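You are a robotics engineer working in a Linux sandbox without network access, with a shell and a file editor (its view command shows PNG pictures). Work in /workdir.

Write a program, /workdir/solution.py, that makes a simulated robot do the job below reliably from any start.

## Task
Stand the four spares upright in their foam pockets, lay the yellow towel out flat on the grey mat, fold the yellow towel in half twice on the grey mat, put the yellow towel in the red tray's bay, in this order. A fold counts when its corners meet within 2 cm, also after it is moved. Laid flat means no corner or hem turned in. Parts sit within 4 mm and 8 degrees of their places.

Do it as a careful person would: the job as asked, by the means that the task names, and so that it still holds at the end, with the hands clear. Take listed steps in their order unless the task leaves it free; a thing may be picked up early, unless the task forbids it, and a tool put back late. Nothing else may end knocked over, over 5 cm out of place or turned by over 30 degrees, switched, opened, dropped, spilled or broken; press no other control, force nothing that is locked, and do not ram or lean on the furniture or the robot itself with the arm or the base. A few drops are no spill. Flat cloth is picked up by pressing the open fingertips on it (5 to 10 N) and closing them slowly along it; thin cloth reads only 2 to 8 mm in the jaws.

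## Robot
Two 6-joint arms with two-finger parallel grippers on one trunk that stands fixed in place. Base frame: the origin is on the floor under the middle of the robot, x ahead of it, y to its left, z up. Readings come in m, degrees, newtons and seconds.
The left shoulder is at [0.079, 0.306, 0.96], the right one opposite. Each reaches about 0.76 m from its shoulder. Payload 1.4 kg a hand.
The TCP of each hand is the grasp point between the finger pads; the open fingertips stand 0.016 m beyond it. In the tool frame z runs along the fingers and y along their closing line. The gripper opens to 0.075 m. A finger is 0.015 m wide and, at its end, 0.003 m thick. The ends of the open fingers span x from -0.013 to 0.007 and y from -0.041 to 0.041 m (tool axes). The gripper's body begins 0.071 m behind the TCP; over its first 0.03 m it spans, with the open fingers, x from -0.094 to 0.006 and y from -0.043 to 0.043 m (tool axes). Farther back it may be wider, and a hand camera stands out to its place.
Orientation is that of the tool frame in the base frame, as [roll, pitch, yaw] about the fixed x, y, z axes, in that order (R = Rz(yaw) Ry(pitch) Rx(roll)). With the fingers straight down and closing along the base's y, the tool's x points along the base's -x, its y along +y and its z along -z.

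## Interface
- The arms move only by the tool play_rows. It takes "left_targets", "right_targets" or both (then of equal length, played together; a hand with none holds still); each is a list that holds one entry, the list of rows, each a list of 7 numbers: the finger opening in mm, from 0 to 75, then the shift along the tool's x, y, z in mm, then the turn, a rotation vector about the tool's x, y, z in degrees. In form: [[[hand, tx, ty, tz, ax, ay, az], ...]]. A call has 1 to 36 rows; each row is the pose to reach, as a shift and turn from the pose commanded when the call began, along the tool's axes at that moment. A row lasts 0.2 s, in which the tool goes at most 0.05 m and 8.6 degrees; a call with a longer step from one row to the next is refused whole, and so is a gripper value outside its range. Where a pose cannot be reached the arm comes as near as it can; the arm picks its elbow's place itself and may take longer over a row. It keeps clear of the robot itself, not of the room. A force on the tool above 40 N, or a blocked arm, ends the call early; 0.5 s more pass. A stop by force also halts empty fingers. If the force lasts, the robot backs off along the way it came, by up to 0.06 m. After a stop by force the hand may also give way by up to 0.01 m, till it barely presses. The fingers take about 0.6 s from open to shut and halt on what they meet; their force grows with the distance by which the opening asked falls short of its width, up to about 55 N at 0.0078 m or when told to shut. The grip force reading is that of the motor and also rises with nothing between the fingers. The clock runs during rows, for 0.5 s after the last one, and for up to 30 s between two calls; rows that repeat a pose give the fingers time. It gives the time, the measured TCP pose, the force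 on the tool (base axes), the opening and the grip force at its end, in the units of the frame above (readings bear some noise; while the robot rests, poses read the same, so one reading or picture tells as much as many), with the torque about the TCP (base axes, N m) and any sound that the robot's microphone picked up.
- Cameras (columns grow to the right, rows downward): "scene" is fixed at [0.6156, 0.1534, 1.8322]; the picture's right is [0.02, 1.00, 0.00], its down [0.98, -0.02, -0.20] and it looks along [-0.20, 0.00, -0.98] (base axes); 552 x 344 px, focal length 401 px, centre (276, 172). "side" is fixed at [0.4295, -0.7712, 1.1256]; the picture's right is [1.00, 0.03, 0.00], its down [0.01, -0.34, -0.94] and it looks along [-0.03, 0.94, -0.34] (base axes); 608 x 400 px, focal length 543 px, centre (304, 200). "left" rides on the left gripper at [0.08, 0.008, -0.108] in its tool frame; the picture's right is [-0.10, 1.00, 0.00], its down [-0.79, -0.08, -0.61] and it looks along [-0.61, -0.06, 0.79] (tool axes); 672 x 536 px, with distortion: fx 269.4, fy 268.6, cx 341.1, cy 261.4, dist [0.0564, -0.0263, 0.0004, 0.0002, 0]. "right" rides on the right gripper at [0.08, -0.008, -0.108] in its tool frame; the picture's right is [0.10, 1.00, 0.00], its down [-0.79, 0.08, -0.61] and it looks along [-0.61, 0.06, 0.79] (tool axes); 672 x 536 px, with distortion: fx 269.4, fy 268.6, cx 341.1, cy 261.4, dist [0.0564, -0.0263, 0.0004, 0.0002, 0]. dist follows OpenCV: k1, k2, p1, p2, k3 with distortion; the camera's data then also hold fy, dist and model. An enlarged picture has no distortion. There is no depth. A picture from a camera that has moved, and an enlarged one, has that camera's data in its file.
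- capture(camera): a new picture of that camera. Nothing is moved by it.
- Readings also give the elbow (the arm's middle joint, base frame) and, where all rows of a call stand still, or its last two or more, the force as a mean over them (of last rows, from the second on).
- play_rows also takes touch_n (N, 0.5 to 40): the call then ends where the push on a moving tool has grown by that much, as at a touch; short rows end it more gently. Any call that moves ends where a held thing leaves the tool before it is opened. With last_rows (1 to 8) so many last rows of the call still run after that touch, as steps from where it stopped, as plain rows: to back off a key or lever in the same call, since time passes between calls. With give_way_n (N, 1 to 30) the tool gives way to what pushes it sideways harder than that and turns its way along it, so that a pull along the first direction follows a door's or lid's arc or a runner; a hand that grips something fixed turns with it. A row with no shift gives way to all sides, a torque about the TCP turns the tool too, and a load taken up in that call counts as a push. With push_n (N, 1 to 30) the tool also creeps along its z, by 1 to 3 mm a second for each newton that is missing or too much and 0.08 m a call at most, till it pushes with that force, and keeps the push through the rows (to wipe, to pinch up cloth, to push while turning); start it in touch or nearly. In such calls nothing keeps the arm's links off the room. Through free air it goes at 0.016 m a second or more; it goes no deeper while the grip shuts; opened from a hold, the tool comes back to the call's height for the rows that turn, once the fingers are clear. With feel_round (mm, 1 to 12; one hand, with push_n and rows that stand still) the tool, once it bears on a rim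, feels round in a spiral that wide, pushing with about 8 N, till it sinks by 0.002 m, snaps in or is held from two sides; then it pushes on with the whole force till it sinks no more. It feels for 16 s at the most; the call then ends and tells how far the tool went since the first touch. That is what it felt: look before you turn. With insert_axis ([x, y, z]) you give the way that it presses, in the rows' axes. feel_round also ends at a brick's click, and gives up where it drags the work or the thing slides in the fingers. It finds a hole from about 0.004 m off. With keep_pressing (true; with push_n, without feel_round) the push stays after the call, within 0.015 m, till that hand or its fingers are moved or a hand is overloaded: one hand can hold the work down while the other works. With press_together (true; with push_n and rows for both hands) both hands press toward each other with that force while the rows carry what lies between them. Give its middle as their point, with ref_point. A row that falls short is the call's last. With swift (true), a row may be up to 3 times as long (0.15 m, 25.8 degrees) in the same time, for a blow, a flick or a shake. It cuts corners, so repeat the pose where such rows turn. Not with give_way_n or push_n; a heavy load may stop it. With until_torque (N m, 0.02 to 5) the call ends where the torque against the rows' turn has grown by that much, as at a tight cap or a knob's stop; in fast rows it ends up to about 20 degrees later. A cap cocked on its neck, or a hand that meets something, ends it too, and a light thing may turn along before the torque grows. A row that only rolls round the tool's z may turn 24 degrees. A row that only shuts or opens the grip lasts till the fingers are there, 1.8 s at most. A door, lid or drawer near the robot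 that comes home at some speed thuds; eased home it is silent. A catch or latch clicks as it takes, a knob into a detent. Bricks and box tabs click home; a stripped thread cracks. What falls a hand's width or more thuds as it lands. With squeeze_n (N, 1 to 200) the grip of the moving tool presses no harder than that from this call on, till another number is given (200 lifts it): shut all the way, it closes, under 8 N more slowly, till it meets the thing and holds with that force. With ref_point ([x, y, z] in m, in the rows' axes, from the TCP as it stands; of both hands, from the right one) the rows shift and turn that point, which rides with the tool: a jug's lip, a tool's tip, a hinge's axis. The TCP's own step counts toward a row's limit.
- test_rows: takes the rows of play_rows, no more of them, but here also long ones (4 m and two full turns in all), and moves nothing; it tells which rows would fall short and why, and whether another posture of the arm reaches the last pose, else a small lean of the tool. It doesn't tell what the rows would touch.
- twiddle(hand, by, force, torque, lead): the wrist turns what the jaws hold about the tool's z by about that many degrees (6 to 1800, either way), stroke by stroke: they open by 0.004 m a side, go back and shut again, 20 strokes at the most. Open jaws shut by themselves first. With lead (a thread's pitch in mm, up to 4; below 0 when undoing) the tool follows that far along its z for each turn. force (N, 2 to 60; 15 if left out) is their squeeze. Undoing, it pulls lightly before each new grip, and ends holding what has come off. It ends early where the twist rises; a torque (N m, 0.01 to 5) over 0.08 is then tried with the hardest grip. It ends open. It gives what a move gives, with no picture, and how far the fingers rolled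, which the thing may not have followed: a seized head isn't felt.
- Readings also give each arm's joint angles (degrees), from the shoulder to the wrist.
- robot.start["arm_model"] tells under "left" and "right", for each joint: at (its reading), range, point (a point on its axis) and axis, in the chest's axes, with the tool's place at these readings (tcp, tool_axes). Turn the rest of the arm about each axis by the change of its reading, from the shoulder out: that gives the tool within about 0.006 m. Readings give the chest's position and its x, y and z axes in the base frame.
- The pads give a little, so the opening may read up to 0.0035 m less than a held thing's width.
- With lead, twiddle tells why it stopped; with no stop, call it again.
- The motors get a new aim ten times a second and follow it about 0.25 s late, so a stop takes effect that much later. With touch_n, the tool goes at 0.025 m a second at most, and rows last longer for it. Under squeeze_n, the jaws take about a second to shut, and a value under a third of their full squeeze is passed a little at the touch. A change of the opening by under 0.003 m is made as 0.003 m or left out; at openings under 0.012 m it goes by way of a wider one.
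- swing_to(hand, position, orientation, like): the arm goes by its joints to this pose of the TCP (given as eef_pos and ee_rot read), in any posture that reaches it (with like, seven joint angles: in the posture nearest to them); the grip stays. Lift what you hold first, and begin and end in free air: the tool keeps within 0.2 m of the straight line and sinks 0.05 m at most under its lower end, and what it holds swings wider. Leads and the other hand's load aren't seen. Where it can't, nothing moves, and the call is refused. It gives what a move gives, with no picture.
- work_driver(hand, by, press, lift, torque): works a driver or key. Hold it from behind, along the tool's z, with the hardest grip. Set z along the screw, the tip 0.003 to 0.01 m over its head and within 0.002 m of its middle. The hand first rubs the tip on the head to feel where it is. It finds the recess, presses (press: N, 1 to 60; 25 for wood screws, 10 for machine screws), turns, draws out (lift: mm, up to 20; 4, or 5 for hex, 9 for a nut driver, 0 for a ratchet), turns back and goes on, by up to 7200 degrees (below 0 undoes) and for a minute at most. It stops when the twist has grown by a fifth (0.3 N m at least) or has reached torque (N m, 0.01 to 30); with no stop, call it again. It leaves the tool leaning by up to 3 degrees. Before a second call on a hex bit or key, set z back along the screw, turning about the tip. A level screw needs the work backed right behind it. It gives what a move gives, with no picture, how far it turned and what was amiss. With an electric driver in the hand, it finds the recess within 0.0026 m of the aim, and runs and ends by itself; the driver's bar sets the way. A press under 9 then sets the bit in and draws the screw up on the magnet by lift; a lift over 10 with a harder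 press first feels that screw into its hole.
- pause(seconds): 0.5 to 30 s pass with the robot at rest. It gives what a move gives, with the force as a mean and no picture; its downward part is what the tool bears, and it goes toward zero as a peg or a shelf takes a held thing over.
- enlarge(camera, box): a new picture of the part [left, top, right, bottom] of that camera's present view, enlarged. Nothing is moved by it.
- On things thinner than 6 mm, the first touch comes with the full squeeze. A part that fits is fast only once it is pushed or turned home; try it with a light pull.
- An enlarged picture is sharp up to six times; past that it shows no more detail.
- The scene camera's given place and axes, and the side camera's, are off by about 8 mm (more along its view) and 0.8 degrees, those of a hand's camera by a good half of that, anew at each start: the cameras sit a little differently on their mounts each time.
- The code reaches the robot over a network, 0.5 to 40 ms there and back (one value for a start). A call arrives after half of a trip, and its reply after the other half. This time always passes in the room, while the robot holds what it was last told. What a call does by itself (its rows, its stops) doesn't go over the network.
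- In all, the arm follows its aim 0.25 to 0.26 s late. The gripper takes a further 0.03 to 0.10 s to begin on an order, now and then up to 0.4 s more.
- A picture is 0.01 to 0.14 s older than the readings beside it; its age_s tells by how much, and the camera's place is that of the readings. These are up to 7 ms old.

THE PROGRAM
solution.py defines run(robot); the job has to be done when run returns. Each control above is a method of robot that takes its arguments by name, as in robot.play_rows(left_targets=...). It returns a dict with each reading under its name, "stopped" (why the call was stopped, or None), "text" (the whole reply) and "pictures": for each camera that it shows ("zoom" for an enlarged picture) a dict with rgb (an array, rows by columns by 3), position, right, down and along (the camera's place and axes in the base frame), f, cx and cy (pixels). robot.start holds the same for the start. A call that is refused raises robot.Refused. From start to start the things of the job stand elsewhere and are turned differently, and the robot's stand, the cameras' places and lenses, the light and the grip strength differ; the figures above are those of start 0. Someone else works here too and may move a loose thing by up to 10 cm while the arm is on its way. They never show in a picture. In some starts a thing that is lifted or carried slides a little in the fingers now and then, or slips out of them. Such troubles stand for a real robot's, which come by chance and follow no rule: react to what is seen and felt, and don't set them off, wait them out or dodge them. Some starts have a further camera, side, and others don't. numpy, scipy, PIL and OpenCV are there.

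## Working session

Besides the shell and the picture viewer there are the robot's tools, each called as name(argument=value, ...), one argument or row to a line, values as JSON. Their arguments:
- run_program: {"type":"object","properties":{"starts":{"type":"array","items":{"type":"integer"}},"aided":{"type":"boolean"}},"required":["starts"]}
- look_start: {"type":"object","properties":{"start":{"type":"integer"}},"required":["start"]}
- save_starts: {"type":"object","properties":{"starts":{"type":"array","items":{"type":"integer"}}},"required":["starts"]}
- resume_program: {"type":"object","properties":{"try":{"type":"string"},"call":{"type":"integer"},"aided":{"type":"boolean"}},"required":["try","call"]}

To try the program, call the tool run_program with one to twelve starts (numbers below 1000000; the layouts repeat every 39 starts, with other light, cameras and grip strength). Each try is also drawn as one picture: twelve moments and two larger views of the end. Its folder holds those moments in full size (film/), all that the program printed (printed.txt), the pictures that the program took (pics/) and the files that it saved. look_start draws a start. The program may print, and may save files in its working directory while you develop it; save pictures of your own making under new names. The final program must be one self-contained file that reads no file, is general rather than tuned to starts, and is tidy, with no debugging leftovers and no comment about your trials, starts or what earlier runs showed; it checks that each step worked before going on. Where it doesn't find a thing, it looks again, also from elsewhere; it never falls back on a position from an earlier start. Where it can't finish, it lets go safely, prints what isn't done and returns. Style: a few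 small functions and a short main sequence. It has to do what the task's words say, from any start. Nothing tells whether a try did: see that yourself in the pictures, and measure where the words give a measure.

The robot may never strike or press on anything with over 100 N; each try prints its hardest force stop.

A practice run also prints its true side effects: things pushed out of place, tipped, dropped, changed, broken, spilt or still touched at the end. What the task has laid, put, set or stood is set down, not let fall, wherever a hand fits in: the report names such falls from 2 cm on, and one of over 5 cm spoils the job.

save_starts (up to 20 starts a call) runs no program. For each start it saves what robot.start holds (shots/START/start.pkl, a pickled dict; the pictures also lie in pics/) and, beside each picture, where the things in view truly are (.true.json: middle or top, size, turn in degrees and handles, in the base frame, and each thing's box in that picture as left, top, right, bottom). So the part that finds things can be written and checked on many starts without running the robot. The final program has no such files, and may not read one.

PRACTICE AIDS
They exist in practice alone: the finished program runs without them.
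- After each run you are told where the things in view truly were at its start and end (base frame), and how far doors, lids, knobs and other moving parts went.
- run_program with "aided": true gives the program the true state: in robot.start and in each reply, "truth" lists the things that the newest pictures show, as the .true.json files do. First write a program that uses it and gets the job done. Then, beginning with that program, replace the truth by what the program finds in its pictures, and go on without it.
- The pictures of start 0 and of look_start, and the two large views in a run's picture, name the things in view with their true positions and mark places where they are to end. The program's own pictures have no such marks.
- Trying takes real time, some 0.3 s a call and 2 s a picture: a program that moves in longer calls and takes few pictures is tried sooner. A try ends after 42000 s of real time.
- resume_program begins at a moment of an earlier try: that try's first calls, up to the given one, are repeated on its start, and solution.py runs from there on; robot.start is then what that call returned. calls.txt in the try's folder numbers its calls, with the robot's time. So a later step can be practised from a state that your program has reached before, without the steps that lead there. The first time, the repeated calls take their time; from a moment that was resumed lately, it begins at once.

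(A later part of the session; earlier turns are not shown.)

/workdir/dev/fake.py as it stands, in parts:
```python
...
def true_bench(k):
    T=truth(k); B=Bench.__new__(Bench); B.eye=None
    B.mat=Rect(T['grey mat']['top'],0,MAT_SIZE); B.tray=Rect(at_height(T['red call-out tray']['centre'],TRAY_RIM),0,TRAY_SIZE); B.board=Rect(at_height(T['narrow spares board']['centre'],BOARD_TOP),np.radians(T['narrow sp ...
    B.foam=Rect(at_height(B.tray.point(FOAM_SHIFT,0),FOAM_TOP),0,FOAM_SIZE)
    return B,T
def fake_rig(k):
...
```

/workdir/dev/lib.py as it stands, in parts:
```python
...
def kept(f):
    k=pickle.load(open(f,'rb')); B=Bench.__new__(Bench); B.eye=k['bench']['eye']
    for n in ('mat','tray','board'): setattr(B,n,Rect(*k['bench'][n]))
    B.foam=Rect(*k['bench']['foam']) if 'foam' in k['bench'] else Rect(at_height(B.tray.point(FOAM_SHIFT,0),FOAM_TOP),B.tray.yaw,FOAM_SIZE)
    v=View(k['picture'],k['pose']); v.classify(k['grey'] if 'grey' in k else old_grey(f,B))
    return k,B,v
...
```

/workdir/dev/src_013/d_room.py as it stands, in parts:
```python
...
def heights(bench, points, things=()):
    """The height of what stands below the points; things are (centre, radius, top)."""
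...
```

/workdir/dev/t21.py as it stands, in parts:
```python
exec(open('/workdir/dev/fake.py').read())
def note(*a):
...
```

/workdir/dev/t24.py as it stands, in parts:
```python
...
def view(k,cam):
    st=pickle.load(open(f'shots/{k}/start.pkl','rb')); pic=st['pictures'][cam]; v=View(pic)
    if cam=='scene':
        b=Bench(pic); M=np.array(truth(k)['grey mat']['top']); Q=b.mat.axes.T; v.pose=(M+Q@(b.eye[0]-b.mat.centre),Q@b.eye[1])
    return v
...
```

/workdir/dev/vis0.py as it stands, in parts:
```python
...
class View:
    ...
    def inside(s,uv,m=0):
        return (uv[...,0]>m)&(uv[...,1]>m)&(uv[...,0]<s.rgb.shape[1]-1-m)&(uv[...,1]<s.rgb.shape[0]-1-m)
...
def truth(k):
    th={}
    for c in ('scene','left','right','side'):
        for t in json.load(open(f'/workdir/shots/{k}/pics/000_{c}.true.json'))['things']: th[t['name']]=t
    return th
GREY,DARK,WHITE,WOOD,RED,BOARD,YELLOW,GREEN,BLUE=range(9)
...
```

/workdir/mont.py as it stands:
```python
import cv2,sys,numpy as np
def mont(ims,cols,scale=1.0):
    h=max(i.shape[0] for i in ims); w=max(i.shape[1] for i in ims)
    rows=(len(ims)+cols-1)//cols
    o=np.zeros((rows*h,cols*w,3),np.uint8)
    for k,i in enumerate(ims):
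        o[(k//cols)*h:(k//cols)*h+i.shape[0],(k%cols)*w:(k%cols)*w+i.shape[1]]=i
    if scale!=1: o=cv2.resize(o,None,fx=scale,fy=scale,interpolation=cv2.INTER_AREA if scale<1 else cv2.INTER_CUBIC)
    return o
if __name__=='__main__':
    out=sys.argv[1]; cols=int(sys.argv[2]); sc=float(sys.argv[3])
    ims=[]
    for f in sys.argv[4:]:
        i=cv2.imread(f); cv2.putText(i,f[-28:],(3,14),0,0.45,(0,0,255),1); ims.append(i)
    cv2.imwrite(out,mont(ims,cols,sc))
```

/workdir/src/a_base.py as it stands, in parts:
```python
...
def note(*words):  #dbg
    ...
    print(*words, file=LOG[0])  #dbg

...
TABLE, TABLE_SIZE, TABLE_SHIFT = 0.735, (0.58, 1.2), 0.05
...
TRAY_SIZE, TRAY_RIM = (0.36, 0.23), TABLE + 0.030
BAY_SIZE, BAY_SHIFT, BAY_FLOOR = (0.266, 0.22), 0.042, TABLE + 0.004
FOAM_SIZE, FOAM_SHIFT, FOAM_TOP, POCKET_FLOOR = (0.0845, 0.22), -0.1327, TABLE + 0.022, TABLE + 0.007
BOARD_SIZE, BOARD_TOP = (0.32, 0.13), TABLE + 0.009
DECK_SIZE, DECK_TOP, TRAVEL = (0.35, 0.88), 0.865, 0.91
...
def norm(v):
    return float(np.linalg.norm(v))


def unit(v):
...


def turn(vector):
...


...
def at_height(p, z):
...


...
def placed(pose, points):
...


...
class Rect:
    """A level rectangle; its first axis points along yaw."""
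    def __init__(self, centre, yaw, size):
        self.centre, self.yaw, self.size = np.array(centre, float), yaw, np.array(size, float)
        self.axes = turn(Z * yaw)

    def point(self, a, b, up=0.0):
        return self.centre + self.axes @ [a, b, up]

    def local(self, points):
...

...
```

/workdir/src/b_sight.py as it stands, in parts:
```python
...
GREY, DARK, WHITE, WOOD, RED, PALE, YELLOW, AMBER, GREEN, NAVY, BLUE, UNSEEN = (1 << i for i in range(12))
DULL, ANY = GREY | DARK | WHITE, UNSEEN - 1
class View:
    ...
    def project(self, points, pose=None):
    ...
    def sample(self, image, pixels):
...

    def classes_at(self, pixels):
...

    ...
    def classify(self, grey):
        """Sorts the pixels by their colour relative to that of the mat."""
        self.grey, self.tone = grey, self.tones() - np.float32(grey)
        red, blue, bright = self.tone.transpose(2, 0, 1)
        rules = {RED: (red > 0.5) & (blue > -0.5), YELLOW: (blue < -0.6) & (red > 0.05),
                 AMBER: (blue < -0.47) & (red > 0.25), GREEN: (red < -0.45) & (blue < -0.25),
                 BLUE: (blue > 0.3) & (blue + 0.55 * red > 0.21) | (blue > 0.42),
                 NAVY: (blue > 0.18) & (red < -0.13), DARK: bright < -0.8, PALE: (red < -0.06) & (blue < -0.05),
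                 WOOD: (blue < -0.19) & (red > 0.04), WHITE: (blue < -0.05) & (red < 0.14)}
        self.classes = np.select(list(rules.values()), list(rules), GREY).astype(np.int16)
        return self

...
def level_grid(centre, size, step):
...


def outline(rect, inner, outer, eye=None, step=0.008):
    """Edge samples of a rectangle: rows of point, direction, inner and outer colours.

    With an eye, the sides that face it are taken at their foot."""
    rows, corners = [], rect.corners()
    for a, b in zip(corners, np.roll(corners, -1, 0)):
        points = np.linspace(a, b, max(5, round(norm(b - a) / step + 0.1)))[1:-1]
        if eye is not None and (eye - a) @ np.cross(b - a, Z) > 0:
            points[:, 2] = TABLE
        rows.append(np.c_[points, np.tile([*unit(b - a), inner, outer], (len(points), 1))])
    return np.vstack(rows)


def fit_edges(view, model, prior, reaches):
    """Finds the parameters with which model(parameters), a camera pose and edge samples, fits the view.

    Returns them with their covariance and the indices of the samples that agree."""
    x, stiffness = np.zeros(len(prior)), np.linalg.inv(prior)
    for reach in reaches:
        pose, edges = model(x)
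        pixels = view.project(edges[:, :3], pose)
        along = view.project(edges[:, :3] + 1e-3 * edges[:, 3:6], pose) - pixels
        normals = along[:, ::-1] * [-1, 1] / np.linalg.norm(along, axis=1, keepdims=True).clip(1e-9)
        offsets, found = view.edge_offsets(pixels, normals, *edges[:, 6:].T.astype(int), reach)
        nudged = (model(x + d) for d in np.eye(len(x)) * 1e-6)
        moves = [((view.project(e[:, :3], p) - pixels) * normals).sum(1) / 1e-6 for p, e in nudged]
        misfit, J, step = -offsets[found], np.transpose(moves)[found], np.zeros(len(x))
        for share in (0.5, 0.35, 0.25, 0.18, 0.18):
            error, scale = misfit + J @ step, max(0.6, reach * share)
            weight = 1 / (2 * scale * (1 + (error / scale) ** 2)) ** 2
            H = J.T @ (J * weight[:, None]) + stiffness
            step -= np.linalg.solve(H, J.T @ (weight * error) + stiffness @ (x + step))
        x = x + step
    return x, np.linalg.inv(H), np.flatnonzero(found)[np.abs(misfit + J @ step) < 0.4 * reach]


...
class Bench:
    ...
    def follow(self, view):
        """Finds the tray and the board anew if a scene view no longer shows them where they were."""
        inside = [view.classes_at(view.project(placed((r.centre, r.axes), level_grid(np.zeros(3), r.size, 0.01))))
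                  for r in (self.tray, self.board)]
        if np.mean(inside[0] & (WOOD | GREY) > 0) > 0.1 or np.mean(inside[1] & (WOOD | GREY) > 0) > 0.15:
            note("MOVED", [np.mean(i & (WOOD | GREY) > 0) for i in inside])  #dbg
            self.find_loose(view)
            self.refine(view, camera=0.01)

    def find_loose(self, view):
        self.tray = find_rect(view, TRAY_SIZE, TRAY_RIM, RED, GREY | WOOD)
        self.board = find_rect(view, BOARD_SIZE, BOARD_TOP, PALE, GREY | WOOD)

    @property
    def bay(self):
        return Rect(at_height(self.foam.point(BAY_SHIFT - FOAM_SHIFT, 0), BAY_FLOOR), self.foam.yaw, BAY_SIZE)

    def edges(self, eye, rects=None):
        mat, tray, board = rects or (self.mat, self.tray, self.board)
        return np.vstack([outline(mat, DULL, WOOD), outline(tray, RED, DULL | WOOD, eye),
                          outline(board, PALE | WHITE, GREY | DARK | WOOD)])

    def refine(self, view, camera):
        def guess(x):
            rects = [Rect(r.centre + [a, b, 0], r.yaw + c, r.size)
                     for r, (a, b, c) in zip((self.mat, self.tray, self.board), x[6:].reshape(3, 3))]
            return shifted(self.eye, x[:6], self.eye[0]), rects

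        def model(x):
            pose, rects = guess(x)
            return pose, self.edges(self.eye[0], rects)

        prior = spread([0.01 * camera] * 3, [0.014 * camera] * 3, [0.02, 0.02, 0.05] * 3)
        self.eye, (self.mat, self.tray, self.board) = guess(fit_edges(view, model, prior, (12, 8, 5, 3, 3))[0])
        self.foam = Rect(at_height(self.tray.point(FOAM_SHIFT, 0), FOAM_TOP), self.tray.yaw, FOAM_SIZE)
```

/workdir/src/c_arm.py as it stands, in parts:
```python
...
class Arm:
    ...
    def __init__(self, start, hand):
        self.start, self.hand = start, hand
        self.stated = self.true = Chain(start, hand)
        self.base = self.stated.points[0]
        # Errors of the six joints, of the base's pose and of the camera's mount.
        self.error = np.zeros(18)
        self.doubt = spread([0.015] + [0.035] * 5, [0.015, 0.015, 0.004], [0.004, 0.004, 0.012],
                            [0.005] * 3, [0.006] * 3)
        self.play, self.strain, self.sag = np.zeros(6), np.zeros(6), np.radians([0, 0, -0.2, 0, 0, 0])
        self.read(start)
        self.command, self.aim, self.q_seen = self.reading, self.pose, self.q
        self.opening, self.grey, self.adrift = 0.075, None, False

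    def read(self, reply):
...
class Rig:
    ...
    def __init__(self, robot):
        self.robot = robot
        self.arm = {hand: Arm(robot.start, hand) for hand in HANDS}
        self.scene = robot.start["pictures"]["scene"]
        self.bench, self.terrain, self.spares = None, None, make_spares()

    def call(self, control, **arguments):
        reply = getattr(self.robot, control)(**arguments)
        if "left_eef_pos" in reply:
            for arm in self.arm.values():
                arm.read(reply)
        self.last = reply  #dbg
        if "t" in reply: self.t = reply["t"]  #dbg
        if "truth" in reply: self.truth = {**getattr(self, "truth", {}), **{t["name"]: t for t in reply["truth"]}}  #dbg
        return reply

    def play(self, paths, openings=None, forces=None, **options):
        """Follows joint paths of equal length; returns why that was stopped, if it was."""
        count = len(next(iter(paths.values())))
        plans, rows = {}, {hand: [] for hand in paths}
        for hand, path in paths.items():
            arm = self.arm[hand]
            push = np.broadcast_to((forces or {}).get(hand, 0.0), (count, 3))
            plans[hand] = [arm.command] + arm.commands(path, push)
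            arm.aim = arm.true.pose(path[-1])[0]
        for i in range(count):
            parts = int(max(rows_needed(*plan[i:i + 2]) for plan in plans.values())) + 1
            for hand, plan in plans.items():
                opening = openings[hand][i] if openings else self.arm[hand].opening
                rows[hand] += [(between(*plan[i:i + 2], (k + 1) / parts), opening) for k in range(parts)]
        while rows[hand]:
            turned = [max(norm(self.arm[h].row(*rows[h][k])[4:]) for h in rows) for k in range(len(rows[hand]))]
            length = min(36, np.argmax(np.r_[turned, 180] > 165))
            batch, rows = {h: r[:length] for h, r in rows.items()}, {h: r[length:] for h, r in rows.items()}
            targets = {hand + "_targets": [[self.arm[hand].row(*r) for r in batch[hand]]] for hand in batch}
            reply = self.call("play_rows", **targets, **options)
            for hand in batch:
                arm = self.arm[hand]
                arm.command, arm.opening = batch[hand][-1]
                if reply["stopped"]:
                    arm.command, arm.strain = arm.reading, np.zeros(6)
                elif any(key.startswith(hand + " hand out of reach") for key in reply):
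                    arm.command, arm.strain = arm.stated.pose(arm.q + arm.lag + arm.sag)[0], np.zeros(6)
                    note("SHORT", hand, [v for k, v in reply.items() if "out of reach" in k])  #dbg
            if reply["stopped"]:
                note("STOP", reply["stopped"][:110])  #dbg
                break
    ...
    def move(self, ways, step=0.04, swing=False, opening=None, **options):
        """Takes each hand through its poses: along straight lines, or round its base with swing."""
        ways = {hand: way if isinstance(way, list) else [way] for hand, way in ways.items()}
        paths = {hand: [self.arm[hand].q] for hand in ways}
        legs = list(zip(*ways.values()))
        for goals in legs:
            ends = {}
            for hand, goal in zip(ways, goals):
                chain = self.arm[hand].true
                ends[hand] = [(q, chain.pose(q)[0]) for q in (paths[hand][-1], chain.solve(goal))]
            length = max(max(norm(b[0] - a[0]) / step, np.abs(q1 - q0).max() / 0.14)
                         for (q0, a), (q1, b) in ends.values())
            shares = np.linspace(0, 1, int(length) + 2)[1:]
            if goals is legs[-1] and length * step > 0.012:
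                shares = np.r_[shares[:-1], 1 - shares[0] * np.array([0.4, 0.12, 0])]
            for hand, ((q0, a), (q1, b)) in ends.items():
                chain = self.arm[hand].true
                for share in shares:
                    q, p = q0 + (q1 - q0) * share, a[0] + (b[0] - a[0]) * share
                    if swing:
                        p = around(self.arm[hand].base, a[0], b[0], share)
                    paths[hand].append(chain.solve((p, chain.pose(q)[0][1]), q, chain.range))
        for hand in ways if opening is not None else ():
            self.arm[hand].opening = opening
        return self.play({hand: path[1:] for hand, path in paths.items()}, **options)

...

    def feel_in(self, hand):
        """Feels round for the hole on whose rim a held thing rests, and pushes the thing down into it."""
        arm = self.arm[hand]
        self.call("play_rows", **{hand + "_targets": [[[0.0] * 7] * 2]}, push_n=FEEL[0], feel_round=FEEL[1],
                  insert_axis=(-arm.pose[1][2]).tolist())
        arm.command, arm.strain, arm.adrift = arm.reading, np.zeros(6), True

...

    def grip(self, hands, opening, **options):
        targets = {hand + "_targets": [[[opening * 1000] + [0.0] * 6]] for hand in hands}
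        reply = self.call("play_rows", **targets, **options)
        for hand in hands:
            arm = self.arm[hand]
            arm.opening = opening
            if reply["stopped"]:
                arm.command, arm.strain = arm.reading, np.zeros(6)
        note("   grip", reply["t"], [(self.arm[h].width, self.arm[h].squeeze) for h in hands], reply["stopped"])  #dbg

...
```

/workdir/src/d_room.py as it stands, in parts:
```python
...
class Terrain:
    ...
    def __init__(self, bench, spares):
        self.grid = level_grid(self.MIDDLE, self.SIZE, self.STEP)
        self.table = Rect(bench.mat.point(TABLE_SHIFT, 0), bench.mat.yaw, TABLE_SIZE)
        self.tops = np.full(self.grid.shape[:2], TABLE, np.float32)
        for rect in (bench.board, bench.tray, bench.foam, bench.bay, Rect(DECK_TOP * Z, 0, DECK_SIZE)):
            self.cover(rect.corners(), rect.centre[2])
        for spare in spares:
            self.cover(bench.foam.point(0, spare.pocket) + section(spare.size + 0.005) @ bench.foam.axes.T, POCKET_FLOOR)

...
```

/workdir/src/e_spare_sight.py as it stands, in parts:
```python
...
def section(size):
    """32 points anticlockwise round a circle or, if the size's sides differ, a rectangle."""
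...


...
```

View /workdir/start0/pics/000_scene.png

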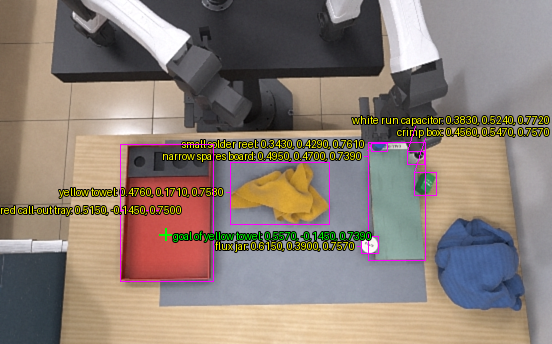

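```bash
cd /workdir; cp -r src dev/src_015; cat > dev/t29.py <<'EOF'
exec(open('/workdir/dev/lib.py').read())
TN={'crimp box':'crimp box','flux jar':'flux jar','solder reel':'small solder reel','capacitor':'white run capacitor'}
for d in sorted(glob.glob('runs/015_start*')):
    k,B,v=kept(d+'/v007_zoom.pkl'); T=truth(int(d.split('start')[1])); M=np.array(T['grey mat']['top'])
    tb=lambda p:B.mat.centre+(np.array(p)-M)@B.mat.axes.T
    out=d[5:]+f' grey {v.grey.round(2)}'
    if 'flux jar' in T:
        c=tb(T['flux jar']['centre'])+0.017*Z; t=v.sample(v.tone,v.project(c+section((.034,.034)))); out+=f' lid {np.median(t,0).round(2)}'
    g=level_grid(B.mat.centre,(0.43,0.66),0.01).reshape(-1,3); u=v.project(g); t=v.sample(v.tone,u)[v.classes_at(u)==GREY]; out+=f' mat b {np.percentile(t[:,2],[5,50,95,99]).round(2)}'
    g=level_grid(B.tray.centre,(0.35,0.22),0.004).reshape(-1,3); u=v.project(g); t=v.sample(v.tone,u)[v.classes_at(u)==RED]; out+=f' red max {np.percentile(t[:,2]+t[:,0],[1,5,50]).round(2)} r {np.median(t[:,0]):.2f}'
    print(out)
k,B,v=kept('runs/015_start22/v140_near.pkl'); p=k['spares']['capacitor']
print(v.grey)
for f in ('015_start22/v140_near','015_start2/v149_zoom'):
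    k,B,v=kept(f'runs/{f}.pkl'); t=v.tone[v.classes==RED]; print(f,np.histogram(t[:,2]+t[:,0],np.arange(-3,1.3,.3)))
EOF
python3 dev/t29.py; grep -c . runs/015_start1/calls.txt; head -30 runs/015_start1/calls.txt | cut -c1-150; nproc
```

```text
015_start0 grey [-0.03  0.08  5.03] lid [ 0.04 -0.09  0.42] mat b [-0.39 -0.02  0.06  0.08] red max [-0.44 -0.26  0.23] r 0.89
015_start1 grey [-0.03  0.01  5.21] lid [ 0.03 -0.03  0.33] mat b [-0.33 -0.02  0.06  0.09] red max [-0.36 -0.23  0.25] r 0.94
015_start12 grey [-0.07  0.09  5.05] lid [ 0.06 -0.1   0.29] mat b [-0.42 -0.02  0.07  0.08] red max [-0.54 -0.26  0.29] r 0.91
015_start13 grey [-0.07  0.08  5.19] lid [ 0.06 -0.09  0.35] mat b [-0.37 -0.03  0.04  0.05] red max [-0.54 -0.32  0.26] r 0.91
015_start14 grey [-0.07  0.1   4.08] lid [ 0.07 -0.12  0.22] mat b [-0.48 -0.04  0.06  0.08] red max [-0.5  -0.17  0.31] r 0.89
015_start19 grey [-0.06  0.13  4.93] lid [ 0.09 -0.12  0.17] mat b [-0.45 -0.01  0.09  0.11] red max [-0.25 -0.11  0.32] r 0.87
015_start2 grey [-0.02  0.07  4.93] lid [ 0.07 -0.11  0.33] mat b [-0.44 -0.03  0.08  0.09] red max [-0.46 -0.26  0.24] r 0.88
015_start21 grey [-0.04  0.05  4.86] lid [ 0.04 -0.09  0.46] mat b [-0.42 -0.01  0.07  0.08] red max [-0.5  -0.06  0.29] r 0.78
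015_start22 grey [-0.06  0.07  5.16] lid [ 0.06 -0.09  0.37] mat b [-0.38 -0.04  0.03  0.04] red max [-0.4  -0.24  0.23] r 0.91
015_start3 grey [-0.06  0.13  4.94] lid [ 0.05 -0.11  0.48] mat b [-0.43 -0.01  0.06  0.08] red max [-0.73 -0.27  0.29] r 0.85
015_start5 grey [-0.05  0.03  5.12] lid [ 0.04 -0.07  0.38] mat b [-0.53 -0.01  0.06  0.08] red max [-0.28 -0.1   0.26] r 0.83
015_start9 grey [0.   0.07 4.99] lid [ 0.04 -0.09  0.42] mat b [-0.47 -0.03  0.07  0.09] red max [-0.45 -0.1   0.31] r 0.87
[-0.053   0.0931  5.0143]
015_start22/v140_near (array([    0,     0,  1545, 10166,   258,  4039,  2379,  3554, 14032, 50102, 54051, 71017,     0,     0]), array([-3. , -2.7, -2.4, -2.1, -1.8, -1.5, -1.2, -0.9, -0.6, -0.3, -0. ,  0.3,  0.6,  0.9,  1.2]))
015_start2/v149_zoom (array([   0,    0,    0,    0,    0,    0,    0,   13,  454, 1991, 8227, 2537,    0,    0]), array([-3. , -2.7, -2.4, -2.1, -1.8, -1.5, -1.2, -0.9, -0.6, -0.3, -0. ,  0.3,  0.6,  0.9,  1.2]))
277
1 4.4 s play_rows
2 4.4 s capture
3 11.4 s play_rows
4 11.4 s capture
5 11.5 s capture
6 13.7 s play_rows
7 13.7 s capture
8 13.8 s capture
9 15.5 s play_rows
10 15.6 s capture
11 15.6 s capture
12 19.7 s play_rows
13 19.7 s enlarge
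14 21.0 s enlarge
15 21.2 s enlarge
16 21.6 s enlarge
17 21.9 s enlarge
18 22.2 s enlarge
19 22.6 s enlarge
20 23.1 s enlarge
21 23.5 s enlarge
22 27.8 s play_rows
23 27.8 s capture
24 31.0 s play_rows
25 31.1 s capture
26 31.1 s enlarge
27 33.4 s play_rows
28 34.1 s play_rows
29 36.0 s play_rows
30 36.0 s capture
2
```

```bash
cd /workdir; python3 - <<'EOF'
import re
def sub(f,a,b,n=1):
    s=open(f).read(); assert s.count(a)>=1,(f,a); open(f,'w').write(s.replace(a,b) if n==0 else s.replace(a,b,n))
f='src/a_base.py'
sub(f,'''BAY_SIZE, BAY_SHIFT, BAY_FLOOR = (0.266, 0.22), 0.042, TABLE + 0.004
FOAM_SIZE, FOAM_SHIFT, FOAM_TOP, POCKET_FLOOR = (0.0845, 0.22), -0.1327, TABLE + 0.022, TABLE + 0.007
''','''BAY_SIZE, BAY_SHIFT, BAY_FLOOR = (0.27, 0.224), 0.042, TABLE + 0.004
FOAM_SIZE, FOAM_SHIFT, FOAM_TOP, POCKET_FLOOR = (0.084, 0.224), -0.135, TABLE + 0.020, TABLE + 0.006
''')
sub(f,'''        self.axes = turn(Z * yaw)
''','''        self.axes = turn(Z * yaw)
        self.pose = self.centre, self.axes
''')
f='src/b_sight.py'
sub(f,'''        rules = {RED: (red > 0.5) & (blue > -0.5), YELLOW: (blue < -0.6) & (red > 0.05),''','''        rules = {RED: (red > 0.5) & (blue > -0.5) & (bright + red > -1.2), YELLOW: (blue < -0.6) & (red > 0.05),''')
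sub(f,'''WHITE: (blue < -0.05) & (red < 0.14)}''','''WHITE: (blue < 0.25 * (bright - 0.3).clip(-0.2)) & (red < 0.14)}''')
sub(f,'''def outline(rect, inner, outer, eye=None, step=0.008):
    """Edge samples of a rectangle: rows of point, direction, inner and outer colours.

    With an eye, the sides that face it are taken at their foot."""
    rows, corners = [], rect.corners()
    for a, b in zip(corners, np.roll(corners, -1, 0)):
        points = np.linspace(a, b, max(5, round(norm(b - a) / step + 0.1)))[1:-1]
        if eye is not None and (eye - a) @ np.cross(b - a, Z) > 0:
            points[:, 2] = TABLE
        rows.append(np.c_[points, np.tile([*unit(b - a), inner, outer], (len(points), 1))])
    return np.vstack(rows)
''','''def outline(rect, inner, outer, eye=None, heights=(TABLE,) * 4, step=0.008):
    """Edge samples of a rectangle: rows of point, step to the next, inner and outer colours.

    With an eye, the sides that face it are taken at these heights."""
    rows, corners = [], rect.corners()
    for a, b, height in zip(corners, np.roll(corners, -1, 0), heights):
        points = np.linspace(a, b, round(norm(b - a) / step + 0.1))[1:-1]
        if eye is not None and (eye - a) @ np.cross(b - a, Z) > 0:
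            points[:, 2] = height
        rows.append(np.c_[points, np.tile([*(points[1] - points[0]), inner, outer], (len(points), 1))])
    return np.vstack(rows)
''')
sub(f,"1e-3 * edges[:, 3:6], pose)","0.1 * edges[:, 3:6], pose)")
sub(f,'''        inside = [view.classes_at(view.project(placed((r.centre, r.axes), level_grid(np.zeros(3), r.size, 0.01))))
                  for r in (self.tray, self.board)]
        if np.mean(inside[0] & (WOOD | GREY) > 0) > 0.1 or np.mean(inside[1] & (WOOD | GREY) > 0) > 0.15:
            note("MOVED", [np.mean(i & (WOOD | GREY) > 0) for i in inside])  #dbg
            self.find_loose(view)
            self.refine(view, camera=0.01)
''','''        strange = [np.mean(view.classes_at(view.project(placed(rect.pose, level_grid(0 * Z, rect.size, 0.01))))
                           & (WOOD | GREY) > 0) for rect in (self.bay, self.board)]
        if strange[0] > 0.1 or strange[1] > 0.15:
            note("MOVED", strange)  #dbg
            self.find_loose(view)
        self.refine(view, camera=0.01)
''')
sub(f,'''    @property
    def bay(self):
        return Rect(at_height(self.foam.point(BAY_SHIFT - FOAM_SHIFT, 0), BAY_FLOOR), self.foam.yaw, BAY_SIZE)
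''','''    @property
    def foam(self):
        return Rect(at_height(self.tray.point(FOAM_SHIFT, 0), FOAM_TOP), self.tray.yaw, FOAM_SIZE)

    @property
    def bay(self):
        return Rect(at_height(self.tray.point(BAY_SHIFT, 0), BAY_FLOOR), self.tray.yaw, BAY_SIZE)
''')
sub(f,'''        return np.vstack([outline(mat, DULL, WOOD), outline(tray, RED, DULL | WOOD, eye),
                          outline(board, PALE | WHITE, GREY | DARK | WOOD)])
''','''        return np.vstack([outline(mat, DULL, WOOD), outline(board, PALE | WHITE, GREY | DARK | WOOD),
                          tray_edges(tray, eye)])
''')
sub(f,'''        self.foam = Rect(at_height(self.tray.point(FOAM_SHIFT, 0), FOAM_TOP), self.tray.yaw, FOAM_SIZE)
''','')
sub(f,'''def fit_edges(view''','''def tray_edges(tray, eye, step=0.008):
    foam = Rect(at_height(tray.point(FOAM_SHIFT, 0), FOAM_TOP), tray.yaw, FOAM_SIZE)
    return np.vstack([outline(tray, RED, DULL | WOOD, eye, step=step),
                      outline(foam, DULL, RED, eye, (TRAY_RIM, BAY_FLOOR, TRAY_RIM, TRAY_RIM), step)])


def fit_edges(view''')
f='src/c_arm.py'
sub(f,'''        self.opening, self.grey, self.adrift = 0.075, None, False''','''        self.opening, self.grey = 0.075, None''')
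sub(f,'''            for arm in self.arm.values():
                arm.read(reply)
''','''            for arm in self.arm.values():
                arm.read(reply)
                if reply.get("stopped"):
                    arm.command, arm.strain = arm.reading, np.zeros(6)
''')
sub(f,'''                arm = self.arm[hand]
                arm.command, arm.opening = batch[hand][-1]
                if reply["stopped"]:
                    arm.command, arm.strain = arm.reading, np.zeros(6)
                elif any(key.startswith(hand + " hand out of reach") for key in reply):
''','''                arm = self.arm[hand]
                arm.command, arm.opening = arm.command if reply["stopped"] else batch[hand][-1][0], batch[hand][-1][1]
                if not reply["stopped"] and any(key.startswith(hand + " hand out of reach") for key in reply):
''')
s=open(f).read(); a=s.index('    def feel_in'); b=s.index('    def grip'); open(f,'w').write(s[:a]+s[b:])
sub(f,'''            arm = self.arm[hand]
            arm.opening = opening
            if reply["stopped"]:
                arm.command, arm.strain = arm.reading, np.zeros(6)
''','''            self.arm[hand].opening = opening
''')
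sub(f,'''        reply = self.call("play_rows", **targets, **options)
        for hand in hands:
            self.arm[hand].opening = opening
        note("   grip", reply["t"], [(self.arm[h].width, self.arm[h].squeeze) for h in hands], reply["stopped"])''','''        self.call("play_rows", **targets, **options)
        for hand in hands:
            self.arm[hand].opening = opening
        note("   grip", self.t, [(self.arm[h].width, self.arm[h].squeeze) for h in hands], self.last["stopped"])''')
sub(f,'''        if "t" in reply: self.t = reply["t"]  #dbg
''','''        self.t = reply.get("t", self.t)
''')
sub(f,'''        self.robot = robot
''','''        self.robot, self.t = robot, 0.0
''')
f='src/d_room.py'
sub(f,'''        self.tops = np.full(self.grid.shape[:2], TABLE, np.float32)
''','''        walled = np.abs(self.table.local(self.grid)[..., 1]) > TABLE_SIZE[1] / 2 + 0.01
        self.tops = np.where(walled, TABLE + 0.17, TABLE).astype(np.float32)
''')
sub(f,"bench.foam.point(0, spare.pocket) + section(spare.size + 0.005) @ bench.foam.axes.T","placed(bench.foam.pose, section(spare.size + 0.005) + spare.pocket * Y)")
sub('dev/lib.py','''    B.foam=Rect(*k['bench']['foam']) if 'foam' in k['bench'] else Rect(at_height(B.tray.point(FOAM_SHIFT,0),FOAM_TOP),B.tray.yaw,FOAM_SIZE)
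''','')
sub('dev/fake.py','''    B.foam=Rect(at_height(B.tray.point(FOAM_SHIFT,0),FOAM_TOP),0,FOAM_SIZE)
''','')
EOF
python3 - <<'EOF'
exec(open('/workdir/dev/lib.py').read())
import collections
for k in (0,2,14,9):
    T=truth(k); M=np.array(T['grey mat']['top'])
    for n,t in T.items():
        if any(w in n for w in ('cabinet','wall','table','bench','shirt','drawer')): print(k,n,{a:(np.round(np.array(b)-(M if a in('centre','top') else 0),3) if a in('centre','top') else b) for a,b in t.items() if a in('centre','top','size','foot_top_z')})
print(list(T))
EOF
```

```text
['small solder reel', 'flux jar', 'crimp box', 'white run capacitor', 'yellow towel', 'grey mat', "red tray's bay", 'narrow spares board', 'red call-out tray']
```

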